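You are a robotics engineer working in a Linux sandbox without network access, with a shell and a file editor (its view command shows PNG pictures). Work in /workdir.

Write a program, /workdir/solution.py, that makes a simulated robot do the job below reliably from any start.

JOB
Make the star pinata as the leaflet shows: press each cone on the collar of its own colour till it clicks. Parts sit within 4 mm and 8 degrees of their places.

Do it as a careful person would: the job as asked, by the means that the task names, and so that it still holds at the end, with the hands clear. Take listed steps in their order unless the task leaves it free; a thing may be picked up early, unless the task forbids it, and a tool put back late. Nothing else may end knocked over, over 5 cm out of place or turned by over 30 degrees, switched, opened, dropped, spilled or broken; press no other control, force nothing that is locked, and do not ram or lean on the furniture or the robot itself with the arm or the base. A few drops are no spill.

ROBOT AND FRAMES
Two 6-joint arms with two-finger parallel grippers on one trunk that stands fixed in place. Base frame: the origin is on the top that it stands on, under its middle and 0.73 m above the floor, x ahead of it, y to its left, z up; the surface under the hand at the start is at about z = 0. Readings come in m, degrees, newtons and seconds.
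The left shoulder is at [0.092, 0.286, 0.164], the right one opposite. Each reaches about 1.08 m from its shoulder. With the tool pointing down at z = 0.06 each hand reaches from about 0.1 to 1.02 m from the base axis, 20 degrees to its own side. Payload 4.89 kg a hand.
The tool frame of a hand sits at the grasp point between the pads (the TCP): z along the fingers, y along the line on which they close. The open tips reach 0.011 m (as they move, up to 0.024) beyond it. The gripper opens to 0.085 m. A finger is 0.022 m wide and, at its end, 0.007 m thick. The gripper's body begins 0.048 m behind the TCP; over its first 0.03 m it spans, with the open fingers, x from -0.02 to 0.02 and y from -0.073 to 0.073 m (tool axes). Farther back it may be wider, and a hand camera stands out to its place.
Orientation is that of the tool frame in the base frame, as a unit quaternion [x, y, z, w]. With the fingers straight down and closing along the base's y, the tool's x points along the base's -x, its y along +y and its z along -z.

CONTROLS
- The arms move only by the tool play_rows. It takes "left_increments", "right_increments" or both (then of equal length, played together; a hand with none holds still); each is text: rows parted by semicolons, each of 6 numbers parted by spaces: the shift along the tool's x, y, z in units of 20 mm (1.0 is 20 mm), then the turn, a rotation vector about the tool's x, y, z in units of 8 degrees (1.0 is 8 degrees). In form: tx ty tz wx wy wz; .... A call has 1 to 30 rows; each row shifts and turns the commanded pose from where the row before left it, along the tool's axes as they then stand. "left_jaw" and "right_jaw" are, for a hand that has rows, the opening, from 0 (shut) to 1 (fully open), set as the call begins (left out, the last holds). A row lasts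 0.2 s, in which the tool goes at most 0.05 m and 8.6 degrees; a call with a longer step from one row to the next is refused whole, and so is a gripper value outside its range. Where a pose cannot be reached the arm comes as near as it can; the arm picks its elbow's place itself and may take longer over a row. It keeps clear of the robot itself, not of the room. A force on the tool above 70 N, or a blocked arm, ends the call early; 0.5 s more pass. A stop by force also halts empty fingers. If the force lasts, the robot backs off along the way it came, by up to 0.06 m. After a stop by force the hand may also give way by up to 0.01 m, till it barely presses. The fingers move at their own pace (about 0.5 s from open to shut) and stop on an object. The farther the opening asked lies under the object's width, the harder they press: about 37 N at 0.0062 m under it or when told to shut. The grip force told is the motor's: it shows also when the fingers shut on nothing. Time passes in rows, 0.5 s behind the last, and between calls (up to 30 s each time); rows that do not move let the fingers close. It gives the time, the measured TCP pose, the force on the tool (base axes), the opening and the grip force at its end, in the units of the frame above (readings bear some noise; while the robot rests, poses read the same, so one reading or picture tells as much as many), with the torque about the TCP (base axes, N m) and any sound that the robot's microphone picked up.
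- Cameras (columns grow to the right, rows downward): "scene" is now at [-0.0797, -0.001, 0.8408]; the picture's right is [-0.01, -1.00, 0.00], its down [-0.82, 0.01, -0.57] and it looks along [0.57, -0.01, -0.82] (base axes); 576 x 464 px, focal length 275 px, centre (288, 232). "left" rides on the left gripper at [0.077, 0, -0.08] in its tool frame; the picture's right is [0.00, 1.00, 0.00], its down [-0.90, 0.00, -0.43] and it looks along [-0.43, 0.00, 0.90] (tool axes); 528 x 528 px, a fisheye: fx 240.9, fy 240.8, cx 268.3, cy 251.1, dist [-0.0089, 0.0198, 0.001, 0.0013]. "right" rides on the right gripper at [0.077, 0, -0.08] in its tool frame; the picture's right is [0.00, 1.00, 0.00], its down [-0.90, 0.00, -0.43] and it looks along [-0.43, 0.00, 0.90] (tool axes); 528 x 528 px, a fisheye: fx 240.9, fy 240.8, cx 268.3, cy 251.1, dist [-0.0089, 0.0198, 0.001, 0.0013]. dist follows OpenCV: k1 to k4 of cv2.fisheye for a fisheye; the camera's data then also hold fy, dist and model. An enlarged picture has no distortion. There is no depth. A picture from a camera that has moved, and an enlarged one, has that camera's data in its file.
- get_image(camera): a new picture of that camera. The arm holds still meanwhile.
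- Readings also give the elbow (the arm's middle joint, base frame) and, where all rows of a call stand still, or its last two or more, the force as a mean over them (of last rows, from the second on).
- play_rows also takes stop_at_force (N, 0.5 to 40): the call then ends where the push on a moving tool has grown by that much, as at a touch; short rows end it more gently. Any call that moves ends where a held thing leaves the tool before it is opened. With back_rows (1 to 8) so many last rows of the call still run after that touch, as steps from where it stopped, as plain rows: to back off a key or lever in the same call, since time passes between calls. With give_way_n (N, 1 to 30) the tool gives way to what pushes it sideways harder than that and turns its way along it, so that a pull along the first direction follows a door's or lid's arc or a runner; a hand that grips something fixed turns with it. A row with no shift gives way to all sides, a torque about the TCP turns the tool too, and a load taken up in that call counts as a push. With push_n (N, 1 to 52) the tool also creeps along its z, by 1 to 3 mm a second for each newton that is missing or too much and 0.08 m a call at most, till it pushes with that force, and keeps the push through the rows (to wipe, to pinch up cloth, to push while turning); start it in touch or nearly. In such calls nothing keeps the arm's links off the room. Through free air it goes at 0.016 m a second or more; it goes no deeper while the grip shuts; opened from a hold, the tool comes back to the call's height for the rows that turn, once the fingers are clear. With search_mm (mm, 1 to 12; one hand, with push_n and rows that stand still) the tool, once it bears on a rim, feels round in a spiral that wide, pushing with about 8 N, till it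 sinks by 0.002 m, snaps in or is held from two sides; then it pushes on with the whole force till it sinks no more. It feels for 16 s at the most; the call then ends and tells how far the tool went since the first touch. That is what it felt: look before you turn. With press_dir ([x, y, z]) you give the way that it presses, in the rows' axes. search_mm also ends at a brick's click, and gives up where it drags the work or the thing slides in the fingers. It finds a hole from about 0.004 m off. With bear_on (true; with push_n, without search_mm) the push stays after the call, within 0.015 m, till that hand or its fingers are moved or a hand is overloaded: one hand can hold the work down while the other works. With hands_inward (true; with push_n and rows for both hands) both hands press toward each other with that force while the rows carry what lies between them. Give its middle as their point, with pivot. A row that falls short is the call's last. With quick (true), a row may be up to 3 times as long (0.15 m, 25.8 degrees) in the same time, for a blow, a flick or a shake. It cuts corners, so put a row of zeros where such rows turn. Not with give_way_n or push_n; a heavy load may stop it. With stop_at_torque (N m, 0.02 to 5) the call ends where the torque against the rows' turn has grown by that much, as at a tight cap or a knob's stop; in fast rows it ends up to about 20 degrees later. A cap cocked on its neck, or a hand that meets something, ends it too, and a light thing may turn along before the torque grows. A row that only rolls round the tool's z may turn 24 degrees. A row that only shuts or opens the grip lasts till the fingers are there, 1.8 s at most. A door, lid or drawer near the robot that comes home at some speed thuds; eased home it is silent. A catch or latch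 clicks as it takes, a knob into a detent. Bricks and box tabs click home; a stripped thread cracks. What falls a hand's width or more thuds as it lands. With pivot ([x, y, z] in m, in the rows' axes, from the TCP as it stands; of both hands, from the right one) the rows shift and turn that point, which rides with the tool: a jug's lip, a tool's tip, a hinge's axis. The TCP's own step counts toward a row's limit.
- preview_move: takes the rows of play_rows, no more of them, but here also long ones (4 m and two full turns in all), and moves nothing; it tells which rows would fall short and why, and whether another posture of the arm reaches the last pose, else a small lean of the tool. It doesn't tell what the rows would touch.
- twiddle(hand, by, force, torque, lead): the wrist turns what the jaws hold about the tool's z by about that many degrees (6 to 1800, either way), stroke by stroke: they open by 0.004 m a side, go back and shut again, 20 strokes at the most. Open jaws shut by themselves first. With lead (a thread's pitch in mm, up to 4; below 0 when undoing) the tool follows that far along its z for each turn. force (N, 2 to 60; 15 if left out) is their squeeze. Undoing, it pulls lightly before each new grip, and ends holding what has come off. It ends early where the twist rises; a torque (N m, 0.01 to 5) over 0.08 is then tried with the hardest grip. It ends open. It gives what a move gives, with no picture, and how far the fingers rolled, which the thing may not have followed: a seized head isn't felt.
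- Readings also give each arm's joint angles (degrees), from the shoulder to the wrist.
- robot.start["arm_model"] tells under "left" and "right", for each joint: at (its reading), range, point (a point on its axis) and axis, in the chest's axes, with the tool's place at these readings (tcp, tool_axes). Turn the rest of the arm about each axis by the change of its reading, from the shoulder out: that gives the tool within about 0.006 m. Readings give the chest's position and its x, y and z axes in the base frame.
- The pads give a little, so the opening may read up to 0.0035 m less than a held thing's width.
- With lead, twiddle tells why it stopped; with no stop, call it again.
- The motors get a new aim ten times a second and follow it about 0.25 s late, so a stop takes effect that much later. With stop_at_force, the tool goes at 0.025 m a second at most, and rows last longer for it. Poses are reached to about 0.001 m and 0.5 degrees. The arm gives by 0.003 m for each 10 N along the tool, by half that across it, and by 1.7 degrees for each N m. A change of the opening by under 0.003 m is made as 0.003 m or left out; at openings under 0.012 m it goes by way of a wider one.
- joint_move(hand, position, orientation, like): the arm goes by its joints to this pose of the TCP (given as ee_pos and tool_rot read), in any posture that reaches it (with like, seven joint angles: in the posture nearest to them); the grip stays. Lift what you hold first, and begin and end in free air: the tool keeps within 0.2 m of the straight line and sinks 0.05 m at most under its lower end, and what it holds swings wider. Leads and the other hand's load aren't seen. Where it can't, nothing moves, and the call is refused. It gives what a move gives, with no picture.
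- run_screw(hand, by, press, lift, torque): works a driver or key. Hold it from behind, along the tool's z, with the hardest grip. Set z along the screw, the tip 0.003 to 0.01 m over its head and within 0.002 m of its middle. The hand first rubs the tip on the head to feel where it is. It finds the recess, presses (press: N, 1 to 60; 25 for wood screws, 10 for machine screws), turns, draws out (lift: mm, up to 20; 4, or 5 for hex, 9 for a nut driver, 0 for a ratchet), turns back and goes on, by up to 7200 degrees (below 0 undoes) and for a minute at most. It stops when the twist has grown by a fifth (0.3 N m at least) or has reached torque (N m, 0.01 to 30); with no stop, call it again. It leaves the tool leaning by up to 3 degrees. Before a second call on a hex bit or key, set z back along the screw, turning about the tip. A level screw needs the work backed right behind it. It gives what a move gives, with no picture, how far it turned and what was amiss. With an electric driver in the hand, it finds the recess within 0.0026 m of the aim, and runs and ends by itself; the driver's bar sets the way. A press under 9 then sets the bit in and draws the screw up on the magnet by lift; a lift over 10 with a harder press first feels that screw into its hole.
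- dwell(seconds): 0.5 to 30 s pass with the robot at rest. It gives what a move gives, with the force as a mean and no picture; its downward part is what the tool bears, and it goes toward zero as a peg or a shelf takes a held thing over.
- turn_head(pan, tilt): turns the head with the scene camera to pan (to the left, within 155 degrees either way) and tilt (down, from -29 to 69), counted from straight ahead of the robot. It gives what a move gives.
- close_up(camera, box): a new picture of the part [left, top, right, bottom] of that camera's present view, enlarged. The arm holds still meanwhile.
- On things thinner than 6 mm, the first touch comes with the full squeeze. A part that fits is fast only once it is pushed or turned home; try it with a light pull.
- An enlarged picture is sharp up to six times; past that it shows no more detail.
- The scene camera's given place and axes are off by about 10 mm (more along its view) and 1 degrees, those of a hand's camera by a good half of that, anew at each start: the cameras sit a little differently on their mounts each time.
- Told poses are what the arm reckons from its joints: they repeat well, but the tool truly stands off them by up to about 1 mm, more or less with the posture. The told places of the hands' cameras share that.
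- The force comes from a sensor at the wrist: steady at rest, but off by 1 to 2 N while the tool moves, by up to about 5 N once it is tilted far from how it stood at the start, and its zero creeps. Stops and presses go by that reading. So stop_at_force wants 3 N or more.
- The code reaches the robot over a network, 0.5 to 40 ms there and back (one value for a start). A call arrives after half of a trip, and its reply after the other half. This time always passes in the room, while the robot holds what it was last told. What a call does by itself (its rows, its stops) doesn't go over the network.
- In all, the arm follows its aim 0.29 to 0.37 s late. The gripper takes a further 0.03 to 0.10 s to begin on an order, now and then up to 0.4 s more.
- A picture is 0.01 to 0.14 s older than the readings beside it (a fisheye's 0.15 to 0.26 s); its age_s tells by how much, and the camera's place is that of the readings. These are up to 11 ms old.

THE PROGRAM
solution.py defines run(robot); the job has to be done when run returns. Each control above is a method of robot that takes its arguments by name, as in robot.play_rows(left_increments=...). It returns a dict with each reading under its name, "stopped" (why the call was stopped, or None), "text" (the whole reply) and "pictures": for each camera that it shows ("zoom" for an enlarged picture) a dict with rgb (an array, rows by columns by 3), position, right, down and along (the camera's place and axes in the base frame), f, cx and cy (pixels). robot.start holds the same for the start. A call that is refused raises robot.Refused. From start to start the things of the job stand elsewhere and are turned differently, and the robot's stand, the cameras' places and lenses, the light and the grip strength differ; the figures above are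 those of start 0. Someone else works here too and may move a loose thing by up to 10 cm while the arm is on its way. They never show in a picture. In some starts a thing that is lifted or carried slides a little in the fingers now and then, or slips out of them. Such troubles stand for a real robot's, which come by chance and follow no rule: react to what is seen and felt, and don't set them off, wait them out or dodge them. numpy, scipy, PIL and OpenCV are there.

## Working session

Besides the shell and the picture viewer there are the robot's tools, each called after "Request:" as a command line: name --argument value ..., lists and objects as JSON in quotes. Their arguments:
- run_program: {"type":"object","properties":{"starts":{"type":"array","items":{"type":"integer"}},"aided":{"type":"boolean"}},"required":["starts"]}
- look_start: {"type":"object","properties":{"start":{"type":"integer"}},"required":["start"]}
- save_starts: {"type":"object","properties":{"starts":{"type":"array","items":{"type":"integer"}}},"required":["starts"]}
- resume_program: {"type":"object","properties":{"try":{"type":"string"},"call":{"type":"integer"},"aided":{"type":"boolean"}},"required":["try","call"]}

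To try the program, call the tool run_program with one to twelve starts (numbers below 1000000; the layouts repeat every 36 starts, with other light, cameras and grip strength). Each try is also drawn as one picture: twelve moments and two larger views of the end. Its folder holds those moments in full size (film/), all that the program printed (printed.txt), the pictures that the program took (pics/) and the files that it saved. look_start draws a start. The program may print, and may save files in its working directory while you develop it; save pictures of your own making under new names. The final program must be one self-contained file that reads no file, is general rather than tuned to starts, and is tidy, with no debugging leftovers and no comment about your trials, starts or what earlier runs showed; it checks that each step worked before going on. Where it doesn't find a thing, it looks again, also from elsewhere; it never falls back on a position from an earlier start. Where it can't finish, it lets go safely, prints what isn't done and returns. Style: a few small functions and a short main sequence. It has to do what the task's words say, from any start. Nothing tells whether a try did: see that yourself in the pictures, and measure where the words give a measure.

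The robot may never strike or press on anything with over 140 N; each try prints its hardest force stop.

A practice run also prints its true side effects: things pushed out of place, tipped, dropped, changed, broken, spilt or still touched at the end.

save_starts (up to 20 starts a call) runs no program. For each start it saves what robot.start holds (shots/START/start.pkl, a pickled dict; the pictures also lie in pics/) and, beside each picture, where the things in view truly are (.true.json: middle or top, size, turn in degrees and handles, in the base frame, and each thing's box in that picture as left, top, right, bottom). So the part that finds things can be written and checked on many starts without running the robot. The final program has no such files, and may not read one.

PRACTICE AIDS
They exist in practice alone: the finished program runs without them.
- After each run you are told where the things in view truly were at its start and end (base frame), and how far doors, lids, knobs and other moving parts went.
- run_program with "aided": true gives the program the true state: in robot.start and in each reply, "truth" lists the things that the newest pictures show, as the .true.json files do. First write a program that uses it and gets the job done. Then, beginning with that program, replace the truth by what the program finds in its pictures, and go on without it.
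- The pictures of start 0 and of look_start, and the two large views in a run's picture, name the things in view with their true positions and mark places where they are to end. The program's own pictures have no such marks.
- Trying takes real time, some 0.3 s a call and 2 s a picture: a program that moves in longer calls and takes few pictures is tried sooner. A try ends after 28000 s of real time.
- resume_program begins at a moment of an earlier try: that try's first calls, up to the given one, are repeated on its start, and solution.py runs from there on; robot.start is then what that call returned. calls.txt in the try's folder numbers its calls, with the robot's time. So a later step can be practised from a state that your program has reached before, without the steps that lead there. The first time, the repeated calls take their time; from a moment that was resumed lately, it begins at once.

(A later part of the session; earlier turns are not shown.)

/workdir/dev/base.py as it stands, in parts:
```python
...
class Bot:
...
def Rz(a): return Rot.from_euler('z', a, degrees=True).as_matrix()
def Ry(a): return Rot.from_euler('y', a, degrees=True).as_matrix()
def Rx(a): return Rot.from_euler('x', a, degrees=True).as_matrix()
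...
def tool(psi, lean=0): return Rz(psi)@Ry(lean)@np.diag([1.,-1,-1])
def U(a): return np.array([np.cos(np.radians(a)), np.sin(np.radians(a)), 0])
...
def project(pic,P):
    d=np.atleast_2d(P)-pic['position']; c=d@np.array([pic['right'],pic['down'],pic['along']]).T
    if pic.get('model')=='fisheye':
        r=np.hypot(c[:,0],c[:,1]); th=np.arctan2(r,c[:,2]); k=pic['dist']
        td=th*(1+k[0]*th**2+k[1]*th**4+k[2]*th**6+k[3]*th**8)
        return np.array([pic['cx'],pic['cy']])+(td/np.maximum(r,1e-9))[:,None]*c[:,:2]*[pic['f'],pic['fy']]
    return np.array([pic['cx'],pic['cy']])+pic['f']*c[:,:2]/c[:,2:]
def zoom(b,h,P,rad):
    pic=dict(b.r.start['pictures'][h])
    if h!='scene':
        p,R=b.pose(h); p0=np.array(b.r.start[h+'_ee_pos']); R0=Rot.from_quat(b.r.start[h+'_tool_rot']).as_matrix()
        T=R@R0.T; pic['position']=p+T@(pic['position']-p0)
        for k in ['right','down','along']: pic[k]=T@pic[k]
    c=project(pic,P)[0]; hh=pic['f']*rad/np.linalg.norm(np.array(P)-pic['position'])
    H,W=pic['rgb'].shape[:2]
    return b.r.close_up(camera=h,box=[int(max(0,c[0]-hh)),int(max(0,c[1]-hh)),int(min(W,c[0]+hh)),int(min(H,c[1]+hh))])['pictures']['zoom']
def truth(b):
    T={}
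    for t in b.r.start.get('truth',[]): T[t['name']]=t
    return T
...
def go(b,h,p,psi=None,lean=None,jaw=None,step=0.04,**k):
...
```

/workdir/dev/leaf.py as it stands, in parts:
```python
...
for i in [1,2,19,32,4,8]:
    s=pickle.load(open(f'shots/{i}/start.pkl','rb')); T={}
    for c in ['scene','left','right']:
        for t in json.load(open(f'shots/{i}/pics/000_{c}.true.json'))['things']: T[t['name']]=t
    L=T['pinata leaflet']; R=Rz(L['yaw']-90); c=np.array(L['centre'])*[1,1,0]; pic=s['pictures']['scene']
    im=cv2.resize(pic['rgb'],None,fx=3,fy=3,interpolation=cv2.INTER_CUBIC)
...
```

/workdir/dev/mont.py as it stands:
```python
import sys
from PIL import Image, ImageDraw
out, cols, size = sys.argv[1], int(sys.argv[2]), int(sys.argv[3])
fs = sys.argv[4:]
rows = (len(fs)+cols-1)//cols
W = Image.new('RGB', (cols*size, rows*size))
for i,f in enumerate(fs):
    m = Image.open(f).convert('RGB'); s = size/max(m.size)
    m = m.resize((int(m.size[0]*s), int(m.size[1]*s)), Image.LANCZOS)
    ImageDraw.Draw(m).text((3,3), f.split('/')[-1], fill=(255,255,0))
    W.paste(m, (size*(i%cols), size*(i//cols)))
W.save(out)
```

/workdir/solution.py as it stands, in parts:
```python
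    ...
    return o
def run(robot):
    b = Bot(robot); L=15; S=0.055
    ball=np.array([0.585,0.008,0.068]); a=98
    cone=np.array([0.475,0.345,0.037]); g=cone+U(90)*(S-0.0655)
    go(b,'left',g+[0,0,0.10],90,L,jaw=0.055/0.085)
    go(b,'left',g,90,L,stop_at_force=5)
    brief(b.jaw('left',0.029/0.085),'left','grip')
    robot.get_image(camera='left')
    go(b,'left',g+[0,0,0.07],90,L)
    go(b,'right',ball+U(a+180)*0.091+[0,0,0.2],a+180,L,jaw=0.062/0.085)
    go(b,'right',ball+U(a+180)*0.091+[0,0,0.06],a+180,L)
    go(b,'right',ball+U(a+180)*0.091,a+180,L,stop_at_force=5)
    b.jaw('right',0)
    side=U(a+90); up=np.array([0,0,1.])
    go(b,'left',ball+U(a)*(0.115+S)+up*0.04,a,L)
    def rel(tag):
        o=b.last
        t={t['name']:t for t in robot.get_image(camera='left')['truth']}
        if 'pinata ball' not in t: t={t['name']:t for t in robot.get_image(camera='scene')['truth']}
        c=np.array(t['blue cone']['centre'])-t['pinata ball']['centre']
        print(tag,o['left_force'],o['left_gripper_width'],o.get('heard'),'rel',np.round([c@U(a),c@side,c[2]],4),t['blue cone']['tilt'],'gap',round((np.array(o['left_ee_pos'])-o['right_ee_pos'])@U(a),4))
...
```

View /workdir/m.png

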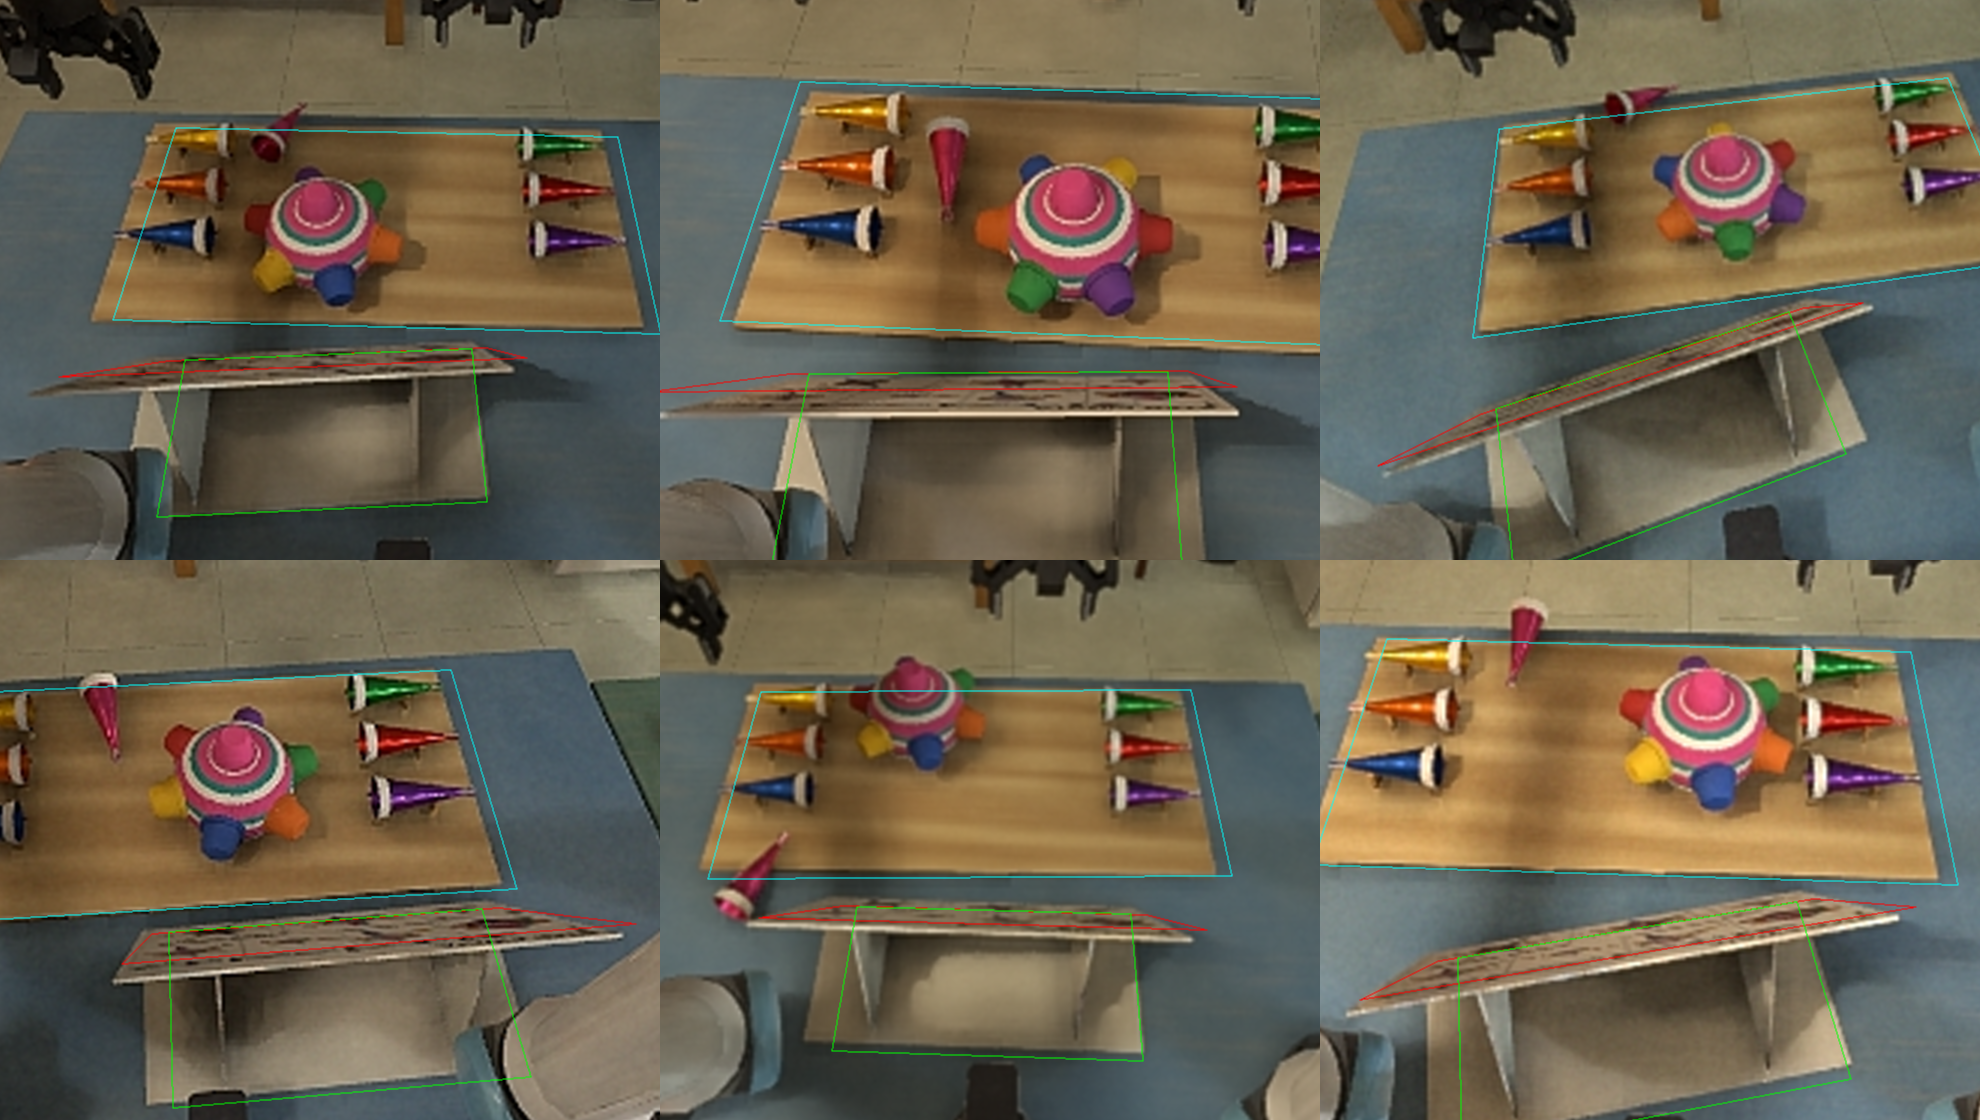

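```bash
cd /workdir; cat > dev/kin.py <<'EOF'
import numpy as np, json, sys
sys.path.insert(0,'dev')
from base import *
def ik(h,p,R):
    sg=1 if h=='left' else -1
    B=np.array([0.06,0.42*sg,0.164]); a=R[:,2]; W=p-0.242*a; d=W-B
    th=np.arctan2(d[1],d[0])+sg*np.arcsin(min(1,0.134/np.hypot(d[0],d[1])))
    out=np.array([np.cos(th),np.sin(th),0]); n=sg*np.array([np.sin(th),-np.cos(th),0])
    u=sg*np.cross(n,a); u/=np.linalg.norm(u)
    W2=W-0.1*u; r,z=(W2-B)@out,W2[2]-B[2]; D=np.hypot(r,z)
    A=np.arccos(np.clip((0.425**2+D*D-0.392**2)/(2*0.425*D),-1,1)); e=np.arctan2(z,r)+A
    q3=180-np.degrees(np.arccos(np.clip((0.425**2+0.392**2-D*D)/(2*0.425*0.392),-1,1)))
    S=B+0.138*n; E=S+0.425*(out*np.cos(e)+[0,0,np.sin(e)])
    q2=90-np.degrees(e)
    q7=sg*np.degrees(np.arctan2(R[:,1]@u,-R[:,0]@u))
    pitch=np.degrees(np.arctan2(u[2],u@out))
    return dict(q=np.round([-sg*np.degrees(th),q2,q3,q2+q3+pitch,np.degrees(np.arccos(a@n)),q7],1),S=S,E=E,W=W,W2=W2,W1=W2-0.127*n,E1=E-0.131*n,D=D,u=u,n=n)
def leaf_dist(P,L):
    q=(P-[L[0],L[1],0])@Rz(L[2])-[0.0965,0,0]
    al=q@[-0.5,0,0.866]; no=q@[0.866,0,0.5]
    return np.sqrt(np.maximum(np.abs(al-0.151)-0.151,0)**2+np.maximum(np.abs(q[:,1])-0.21,0)**2+np.maximum(np.abs(no+0.003)-0.003,0)**2)
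def arm_clear(h,p,R,L):
    k=ik(h,p,R); t=np.linspace(0,1,30)[:,None]
    seg=lambda a,b,r:(leaf_dist(a+(b-a)*t,L)-r).min()
    return min(seg(k['S'],k['E'],0.05),seg(k['E1'],k['W1'],0.04),seg(k['W1'],k['W2'],0.045),seg(k['W2']-0.02*k['u'],k['W'],0.045),seg(k['W'],p-0.1*R[:,2],0.045))
if __name__=='__main__':
    for h,p,q,J in [('left',[0.6233,0.4143,0.321],[0,1,0,0],[-13.2,7.6,85.7,93.2,90,-13.2]),('right',[0.601,-0.2154,0.3035],[0,1,0.001,-0.001],[7.3,9.8,85.6,95.3,89.9,7.3]),
      ('right',[0.4996,-0.1501,0.2697],[-0.001,0.905,-0.001,-0.425],[12.0,30.1,64.5,44.9,80.9,7.7]),('right',[0.592,-0.0567,0.2129],[0.965,0.192,0.087,-0.156],'q7 limit')]:
        print(ik(h,np.array(p),Rot.from_quat(q).as_matrix())['q'],J)
    L=(0.2,-0.002,2)
    for p,psi in [([0.5911,-0.027,0.3027],100),([0.6194,0.0086,0.3021],180),([0.5859,0.0423,0.3033],270)]:
        print(psi,arm_clear('right',np.array(p),tool(psi,-25.5),L),arm_clear('right',np.array(p),tool(psi,-25.5),(0.193,0.021,2)))
    p0,p1=np.array([0.6194,0.0086,0.3021]),np.array([0.5859,0.0423,0.3033])
    for t in np.linspace(0,1,6):
        R=tool(180+90*t,-25.5);p=p0+(p1-p0)*t; print(t,arm_clear('right',p,R,L),arm_clear('right',p,R,(0.193,0.021,2)),ik('right',p,R)['q'])
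EOF
python3 dev/kin.py
```

```text
[-13.2   7.5  85.7  93.3  90.   13.2] [-13.2, 7.6, 85.7, 93.2, 90, -13.2]
[ 7.3  9.9 85.6 95.3 89.9 -7.3] [7.3, 9.8, 85.6, 95.3, 89.9, 7.3]
[12.  30.1 64.5 44.9 80.9 -7.7] [12.0, 30.1, 64.5, 44.9, 80.9, 7.7]
[  15.8   14.5   99.   125.3   73.  -175.1] q7 limit
100 0.0636617135202599 0.07313183205379847
180 -0.004268736269383795 0.00952893257253172
270 0.03915002225775574 0.041191574883110565
0.0 -0.004268736269383795 0.00952893257253172 [ 23.1  46.7  27.7  50.7  80.3 -21. ]
0.2 -0.01718127675617158 -0.0036788369864561438 [26.  51.4 18.5 44.7 86.5 -7.3]
0.4 -0.020382549747984268 -0.011378116483512467 [29.  53.5 14.5 42.7 93.   6.3]
0.6000000000000001 -0.007157611850239026 -0.0024492684960977576 [32.  51.1 19.4 46.6 99.3 20. ]
0.8 0.015104270894642446 0.017575593721180602 [ 34.7  46.4  28.9  54.5 105.1  34.5]
1.0 0.03915002225775574 0.041191574883110565 [ 37.1  40.9  39.6  64.5 110.1  50. ]
```

```bash
cd /workdir; cat > dev/clr.py <<'EOF'
import sys; sys.path.insert(0,'dev')
from kin import *
def load(i):
    T={}
    for c in ['scene','left','right']:
        for t in json.load(open(f'shots/{i}/pics/000_{c}.true.json'))['things']: T[t['name']]=t
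    return T
def pose(psi,lean,roll): return Rz(psi)@Rx(roll)@Ry(lean)@np.diag([1.,-1,-1])
if __name__=='__main__':
  for i in range(36):
    T=load(i)
    if 'pinata leaflet' not in T: continue
    l=T['pinata leaflet']; L=(l['centre'][0],l['centre'][1],l['yaw']-90)
    c=(np.array(T['red cone']['centre'])+T['orange cone']['centre'])/2
    out=[]
    for h,sg in [('left',1),('right',-1)]:
        far=c+[0.09,sg*0.2825,0]
        s=h+' pick'
        for lean in [0,10]:
          s+=' L%d:'%lean+','.join('%3.0f'%(1000*arm_clear(h,far,pose(sg*90,lean,-sg*r),L)) for r in [0,20,35])
        for dx in [0.045,-0.03]:
          ball=c+[dx,0,0.031]; s+=' |'
          for a in [30,60,90]:
            s+=' %d:'%a+','.join('%3.0f'%(1000*arm_clear(h,ball+U(sg*a)*0.17,pose(sg*a,5,-sg*r),L)) for r in [0,25])
        out.append(s)
    if min(int(v) for o in out for w in o.replace('|',' ').replace(':',': ').replace(',',' ').split() if (v:=w).lstrip('-').isdigit())<25:
        print(i,L,c[:2].round(3)); [print('   ',o) for o in out]
EOF
python3 dev/clr.py
```

```text
1 (0.221, 0.118, 4.0) [0.565 0.052]
    left pick L0:-24,-21,-30 L10:-32,-30,-39 | 30:-30,-28 60:-13,-11 90:  8, 15 | 30: -5,-10 60:  7,  5 90: 26, 31
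    right pick L0:142,144,140 L10:144,146,142 | 30: 98,119 60:125,136 90:147,153 | 30:115,130 60:141,148 90:163, 99
2 (0.215, 0.119, 3.0) [0.565 0.052]
    left pick L0:-26,-23,-32 L10:-34,-32,-40 | 30:-32,-31 60:-16,-14 90:  5, 12 | 30: -8,-12 60:  4,  2 90: 23, 28
    right pick L0:141,143,139 L10:143,145,142 | 30: 99,120 60:125,135 90:145,150 | 30:114,130 60:139,146 90:160,107
3 (0.164, -0.059, 2.0) [ 0.565 -0.048]
    left pick L0: 79, 79, 77 L10: 82, 82, 82 | 30: 56, 68 60: 67, 73 90: 76, 78 | 30: 59, 69 60: 73, 77 90: 85, 88
    right pick L0:-35,-34,-33 L10:-31,-30,-28 | 30:-46,-44 60:-43,-38 90:-25,-19 | 30:-35,-40 60:-26,-27 90: -9, -4
4 (0.212, 0.022, -2.0) [0.565 0.052]
    left pick L0: 14, 16, 13 L10: 14, 16, 15 | 30:-10,  1 60: 11, 16 90: 30, 36 | 30: 12, 15 60: 28, 29 90: 47, 52
    right pick L0: 48, 51, 47 L10: 50, 52, 49 | 30: 13, 30 60: 37, 46 90: 57, 65 | 30: 29, 41 60: 53, 59 90: 75, 83
6 (0.203, 0.11, -8.0) [0.565 0.052]
    left pick L0: -8, -4,-13 L10:-14,-12,-22 | 30:-20,-16 60: -0,  3 90: 22, 29 | 30:  6,  4 60: 21, 20 90: 42, 47
    right pick L0:137,137,135 L10:140,141,140 | 30:109,123 60:124,131 90:135,138 | 30:114,127 60:131,136 90:145,142
7 (0.186, 0.003, -9.0) [0.565 0.052]
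    left pick L0: 26, 28, 25 L10: 27, 29, 29 | 30:  2, 13 60: 21, 27 90: 39, 44 | 30: 20, 25 60: 37, 38 90: 55, 59
    right pick L0: 31, 31, 30 L10: 34, 34, 33 | 30: 10, 20 60: 21, 26 90: 30, 34 | 30: 13, 22 60: 27, 31 90: 41, 47
8 (0.199, 0.03, 12.0) [0.565 0.052]
    left pick L0:  9, 10, 10 L10: 11, 12, 12 | 30: -7,  1 60:  2,  5 90:  7,  8 | 30: -3,  3 60:  5,  8 90: 13, 15
    right pick L0: 64, 69, 62 L10: 64, 67, 61 | 30: 17, 38 60: 51, 63 90: 80, 89 | 30: 45, 57 60: 74, 81 90:102, 66
10 (0.183, -0.019, 3.0) [0.565 0.052]
    left pick L0: 48, 49, 49 L10: 51, 52, 54 | 30: 29, 39 60: 38, 43 90: 44, 46 | 30: 33, 40 60: 42, 45 90: 51, 53
    right pick L0:  4,  7,  3 L10:  4,  6,  2 | 30:-30,-15 60: -5,  4 90: 19, 29 | 30: -8,  0 60: 15, 20 90: 39, 49
12 (0.176, -0.028, -4.0) [0.515 0.002]
    left pick L0: 50, 51, 49 L10: 52, 53, 52 | 30: 29, 39 60: 45, 49 90: 60, 64 | 30: 42, 47 60: 57, 59 90: 74, 72
    right pick L0: -2, -1, -2 L10:  1,  2,  2 | 30:-20,-11 60: -8, -4 90:  5, 11 | 30: -9, -6 60:  4,  4 90: 21, 27
14 (0.174, 0.039, -3.0) [0.565 0.052]
    left pick L0:-15,-14,-13 L10:-11,-10, -8 | 30:-34,-24 60:-20,-17 90: -6, -1 | 30:-20,-18 60: -7, -7 90: 10, 14
    right pick L0: 59, 60, 58 L10: 63, 63, 63 | 30: 36, 48 60: 48, 54 90: 59, 62 | 30: 40, 50 60: 55, 60 90: 69, 74
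16 (0.179, 0.033, -2.0) [0.515 0.002]
    left pick L0: -5, -4, -9 L10: -6, -5, -7 | 30:-23,-17 60: -5, -2 90: 15, 22 | 30: -2, -2 60: 13, 13 90: 34, 41
    right pick L0: 58, 58, 57 L10: 60, 61, 61 | 30: 37, 47 60: 50, 54 90: 61, 65 | 30: 46, 52 60: 59, 61 90: 73, 77
19 (0.202, 0.083, 11.0) [ 0.565 -0.048]
    left pick L0:-45,-40,-45 L10:-47,-47,-48 | 30:-50,-48 60:-40,-38 90:-21,-11 | 30:-37,-37 60:-22,-21 90: -2,  8
    right pick L0:113,115,113 L10:115,117,116 | 30: 83, 98 60:103,110 90:119,123 | 30: 98,107 60:116,119 90:132,120
20 (0.205, -0.011, 8.0) [0.565 0.052]
    left pick L0: 47, 47, 48 L10: 50, 50, 51 | 30: 27, 37 60: 37, 42 90: 44, 46 | 30: 32, 39 60: 42, 45 90: 52, 54
    right pick L0: 31, 37, 30 L10: 29, 33, 26 | 30:-12,  6 60: 22, 33 90: 52, 64 | 30: 20, 29 60: 47, 54 90: 75, 77
23 (0.197, -0.004, 6.0) [0.565 0.052]
    left pick L0: 37, 38, 38 L10: 40, 41, 42 | 30: 18, 28 60: 27, 32 90: 35, 37 | 30: 22, 30 60: 33, 35 90: 43, 45
    right pick L0: 27, 32, 26 L10: 26, 29, 24 | 30:-13,  4 60: 17, 27 90: 44, 54 | 30: 13, 23 60: 39, 45 90: 66, 76
24 (0.201, 0.005, 3.0) [0.565 0.052]
    left pick L0: 26, 26, 27 L10: 29, 30, 32 | 30:  4, 15 60: 17, 22 90: 28, 32 | 30: 14, 20 60: 26, 28 90: 40, 43
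    right pick L0: 32, 36, 31 L10: 32, 34, 30 | 30: -6, 11 60: 21, 31 90: 46, 55 | 30: 16, 26 60: 41, 47 90: 66, 75
26 (0.2, -0.002, 2.0) [0.565 0.052]
    left pick L0: 32, 33, 33 L10: 35, 36, 38 | 30: 10, 21 60: 23, 28 90: 34, 38 | 30: 20, 26 60: 32, 34 90: 46, 49
    right pick L0: 24, 28, 24 L10: 25, 27, 23 | 30:-12,  5 60: 14, 24 90: 39, 48 | 30: 10, 20 60: 34, 40 90: 59, 69
27 (0.19, 0.084, -4.0) [0.565 0.052]
    left pick L0:-28,-25,-34 L10:-35,-33,-41 | 30:-36,-34 60:-19,-16 90:  2,  9 | 30:-11,-15 60:  1, -1 90: 20, 25
    right pick L0:106,107,104 L10:109,110,109 | 30: 78, 92 60: 93,100 90:105,108 | 30: 84, 96 60:101,106 90:116,120
29 (0.21, 0.102, 0.0) [0.565 0.103]
    left pick L0:-32,-30,-39 L10:-38,-38,-46 | 30:-32,-33 60:-19,-19 90: -0,  4 | 30: -9,-15 60:  0, -5 90: 17, 19
    right pick L0:120,122,118 L10:123,124,120 | 30: 74, 96 60:101,113 90:123,129 | 30: 88,106 60:116,125 90:139,101
31 (0.203, 0.021, -2.0) [0.565 0.052]
    left pick L0: 11, 12, 10 L10: 12, 14, 14 | 30:-12, -1 60:  6, 11 90: 24, 30 | 30:  7, 10 60: 22, 23 90: 40, 45
    right pick L0: 45, 47, 44 L10: 47, 48, 46 | 30: 12, 28 60: 33, 42 90: 52, 59 | 30: 26, 38 60: 48, 53 90: 69, 77
32 (0.186, -0.134, 1.0) [0.515 0.002]
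    left pick L0:158,158,157 L10:161,161,162 | 30:135,147 60:149,154 90:159,161 | 30:143,151 60:157,159 90:168,142
    right pick L0:-23,-19,-29 L10:-30,-29,-38 | 30:-28,-28 60:-12,-11 90:  9, 17 | 30: -5,-10 60:  8,  6 90: 29, 37
33 (0.217, -0.014, -5.0) [0.565 0.052]
    left pick L0: 50, 53, 49 L10: 51, 53, 52 | 30: 23, 36 60: 44, 51 90: 63, 68 | 30: 43, 48 60: 60, 62 90: 79, 82
    right pick L0: 17, 21, 16 L10: 18, 20, 17 | 30:-18, -1 60:  8, 17 90: 31, 40 | 30:  3, 13 60: 26, 32 90: 50, 60
```

```bash
cd /workdir; python3 - <<'EOF'
k=open('dev/kin.py').read()
k=k[k.index('def ik'):k.index("if __name__")]
open('solution.py','w').write(open('dev/base.py').read()+k+'''
def run(robot):
    b=Bot(robot); T=truth(b)
    L=(0.221,0.118,4)
    go(b,'left',[0.42,0.335,0.12],90,0)
    for x in np.arange(0.46,0.70,0.02):
        o=go(b,'left',[x,0.335,0.10],90,0,step=0.01)
        t={t['name']:t for t in robot.get_image(camera='scene')['truth']}.get('pinata leaflet')
        print(round(x,3),round(arm_clear('left',*b.pose('left'),L),4),o['left_joint angles'][:2],o.get('hardest press of base, trunk or arm so far'),o['stopped'],t and (t['centre'],t['yaw'],t['tilt']))
    zoom(b,'scene',[0.15,0.25,0.2],0.2)
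    go(b,'right',[0.5,-0.05,0.3],270,30)
    zoom(b,'right',[0.17,0.2,0.2],0.25)
''')
EOF
```

```text
(no output)
```

Request:
run_program --starts '[1]' --aided true

```text
start 1: the program ran to its end; ended at 21 s after 28 calls; force stops 0; side effects: none; picture: runs/012_start1/film.png
truly, at the start (base frame, m): pinata ball middle [0.46, 0.116, 0.068], turned 77.0 degrees; red cone middle [0.565, -0.241, 0.037], turned 90.0 degrees; yellow cone middle [0.655, 0.345, 0.037], turned 90.0 degrees; blue cone middle [0.475, 0.345, 0.037], turned 90.0 degrees; orange cone middle [0.565, 0.345, 0.037], turned 90.0 degrees; green cone middle [0.655, -0.241, 0.037], turned 90.0 degrees; purple cone middle [0.475, -0.241, 0.037], turned 90.0 degrees; pink cone middle [0.7, 0.202, 0.023], turned -18.0 degrees; pinata board middle [0.535, 0.052, 0.019], turned 90.0 degrees; pinata leaflet middle [0.221, 0.118, 0.133], turned 94.0 degrees
truly, at the end (base frame, m): pinata ball middle [0.46, 0.116, 0.068], turned 77.0 degrees; red cone middle [0.565, -0.241, 0.037], turned 90.0 degrees; yellow cone middle [0.655, 0.345, 0.037], turned 90.0 degrees; blue cone middle [0.475, 0.345, 0.037], turned 90.0 degrees; orange cone middle [0.565, 0.345, 0.037], turned 90.0 degrees; green cone middle [0.655, -0.241, 0.037], turned 90.0 degrees; purple cone middle [0.475, -0.241, 0.037], turned 90.0 degrees; pink cone middle [0.7, 0.202, 0.023], turned -18.0 degrees; pinata board middle [0.535, 0.052, 0.019], turned 90.0 degrees; pinata leaflet middle [0.228, 0.12, 0.133], turned 92.0 degrees
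0.46 0.0266 [-7.1, -2.6] None None ([0.221, 0.118, 0.133], 94.0, 0)
0.48 0.0229 [-6.8, 0.3] None None ([0.221, 0.118, 0.133], 94.0, 0)
0.5 0.0191 [-6.4, 3.0] None None ([0.221, 0.118, 0.133], 94.0, 0)
0.52 0.0146 [-6.2, 5.8] None None ([0.221, 0.118, 0.133], 94.0, 0)
0.54 0.0108 [-6.0, 8.1] None None ([0.221, 0.118, 0.133], 94.0, 0)
0.56 0.0073 [-5.6, 10.7] None None ([0.221, 0.118, 0.133], 94.0, 0)
0.58 0.0029 [-5.5, 13.2] None None ([0.221, 0.118, 0.133], 94.0, 0)
0.6 -0.0005 [-5.2, 15.4] None None ([0.221, 0.118, 0.133], 94.0, 0)
0.62 -0.0052 [-5.1, 17.9] None None ([0.221, 0.118, 0.133], 94.0, 0)
0.64 -0.0096 [-4.9, 20.1] None None None
0.66 -0.0139 [-4.7, 22.4] None None None
0.68 -0.019 [-4.5, 25.1] None None None
```

```bash
cd /workdir; python3 dev/mont.py m.png 2 640 runs/012_start1/pics/0*zoom.png
```

```text
(no output)
```

View /workdir/m.png

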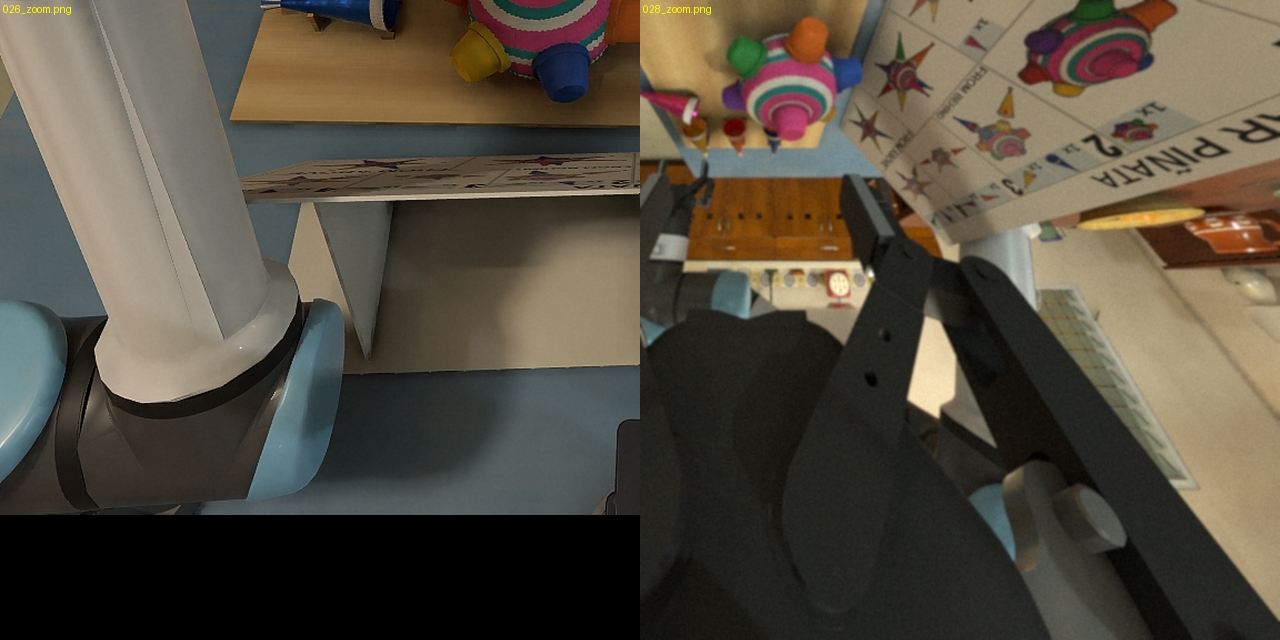

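```bash
cd /workdir; cat > dev/col.py <<'EOF'
import pickle, json, numpy as np, cv2, sys
sys.path.insert(0,'dev')
from base import *
from clr import load
def samp(pic,P):
    px=project(pic,P); H,W=pic['rgb'].shape[:2]
    ok=(px[:,0]>0)&(px[:,0]<W-1)&(px[:,1]>0)&(px[:,1]<H-1)
    px=np.round(px[ok]).astype(int); return pic['rgb'][px[:,1],px[:,0]].astype(np.float32)/255
g=np.stack(np.meshgrid(np.arange(0.33,0.70,0.002),np.arange(-0.38,0.38,0.002),[0.02]),-1).reshape(-1,3)
Hs=[np.zeros((100,360)) for _ in range(2)]; woods=[]
for i in range(36):
    s=pickle.load(open(f'shots/{i}/start.pkl','rb'))
    for c in ['scene','left','right']:
        v=samp(s['pictures'][c],g); hsv=cv2.cvtColor(v[None],cv2.COLOR_RGB2HSV)[0]
        w=(hsv[:,0]>20)&(hsv[:,0]<55)&(hsv[:,1]>0.3)&(hsv[:,2]>0.25)
        ch=np.median(v[w]/v[w][:,1:2],0); woods.append(np.r_[ch,np.median(hsv[w],0)])
        for k,vv in enumerate([v,v/ch*[1.28,1,0.55]]):
            hsv=cv2.cvtColor(vv[None].astype(np.float32),cv2.COLOR_RGB2HSV)[0]; hsv=hsv[hsv[:,2]>0.1]
            Hs[k]+=np.histogram2d(hsv[:,1],(hsv[:,0]+60+np.random.rand(len(hsv))-.5)%360,bins=[100,360],range=[[0,1.0001],[0,360]])[0]
woods=np.array(woods); print(woods.mean(0),woods.std(0),woods.min(0),woods.max(0))
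ims=[]
for Hh in Hs:
    im=cv2.applyColorMap((np.clip(np.log1p(Hh)/8,0,1)*255).astype(np.uint8),cv2.COLORMAP_TURBO)[...,::-1]
    im=cv2.resize(im,None,fx=5,fy=5,interpolation=cv2.INTER_NEAREST)
    for h in range(0,360,10): cv2.line(im,(h*5,0),(h*5,12),(255,255,255),1); cv2.putText(im,str((h-60)%360),(h*5+2,22),0,0.4,(255,255,255),1)
    for s in range(1,10): cv2.line(im,(0,s*50),(1800,s*50),(90,90,90),1); cv2.putText(im,str(s/10),(2,s*50),0,0.4,(255,255,255),1)
    ims.append(im)
Image.fromarray(np.vstack(ims)).save('m.png')
EOF
python3 dev/col.py
```

```text
[ 1.2631391  1.         0.6111478 35.975227   0.5149429  0.6411765] [0.04532599 0.         0.02236332 2.0320883  0.03276112 0.1036073 ] [ 1.1343284   1.          0.5607477  31.199984    0.42162156  0.4117647 ] [ 1.3714286  1.         0.6938776 43.880573   0.5891472  0.9843137]
```

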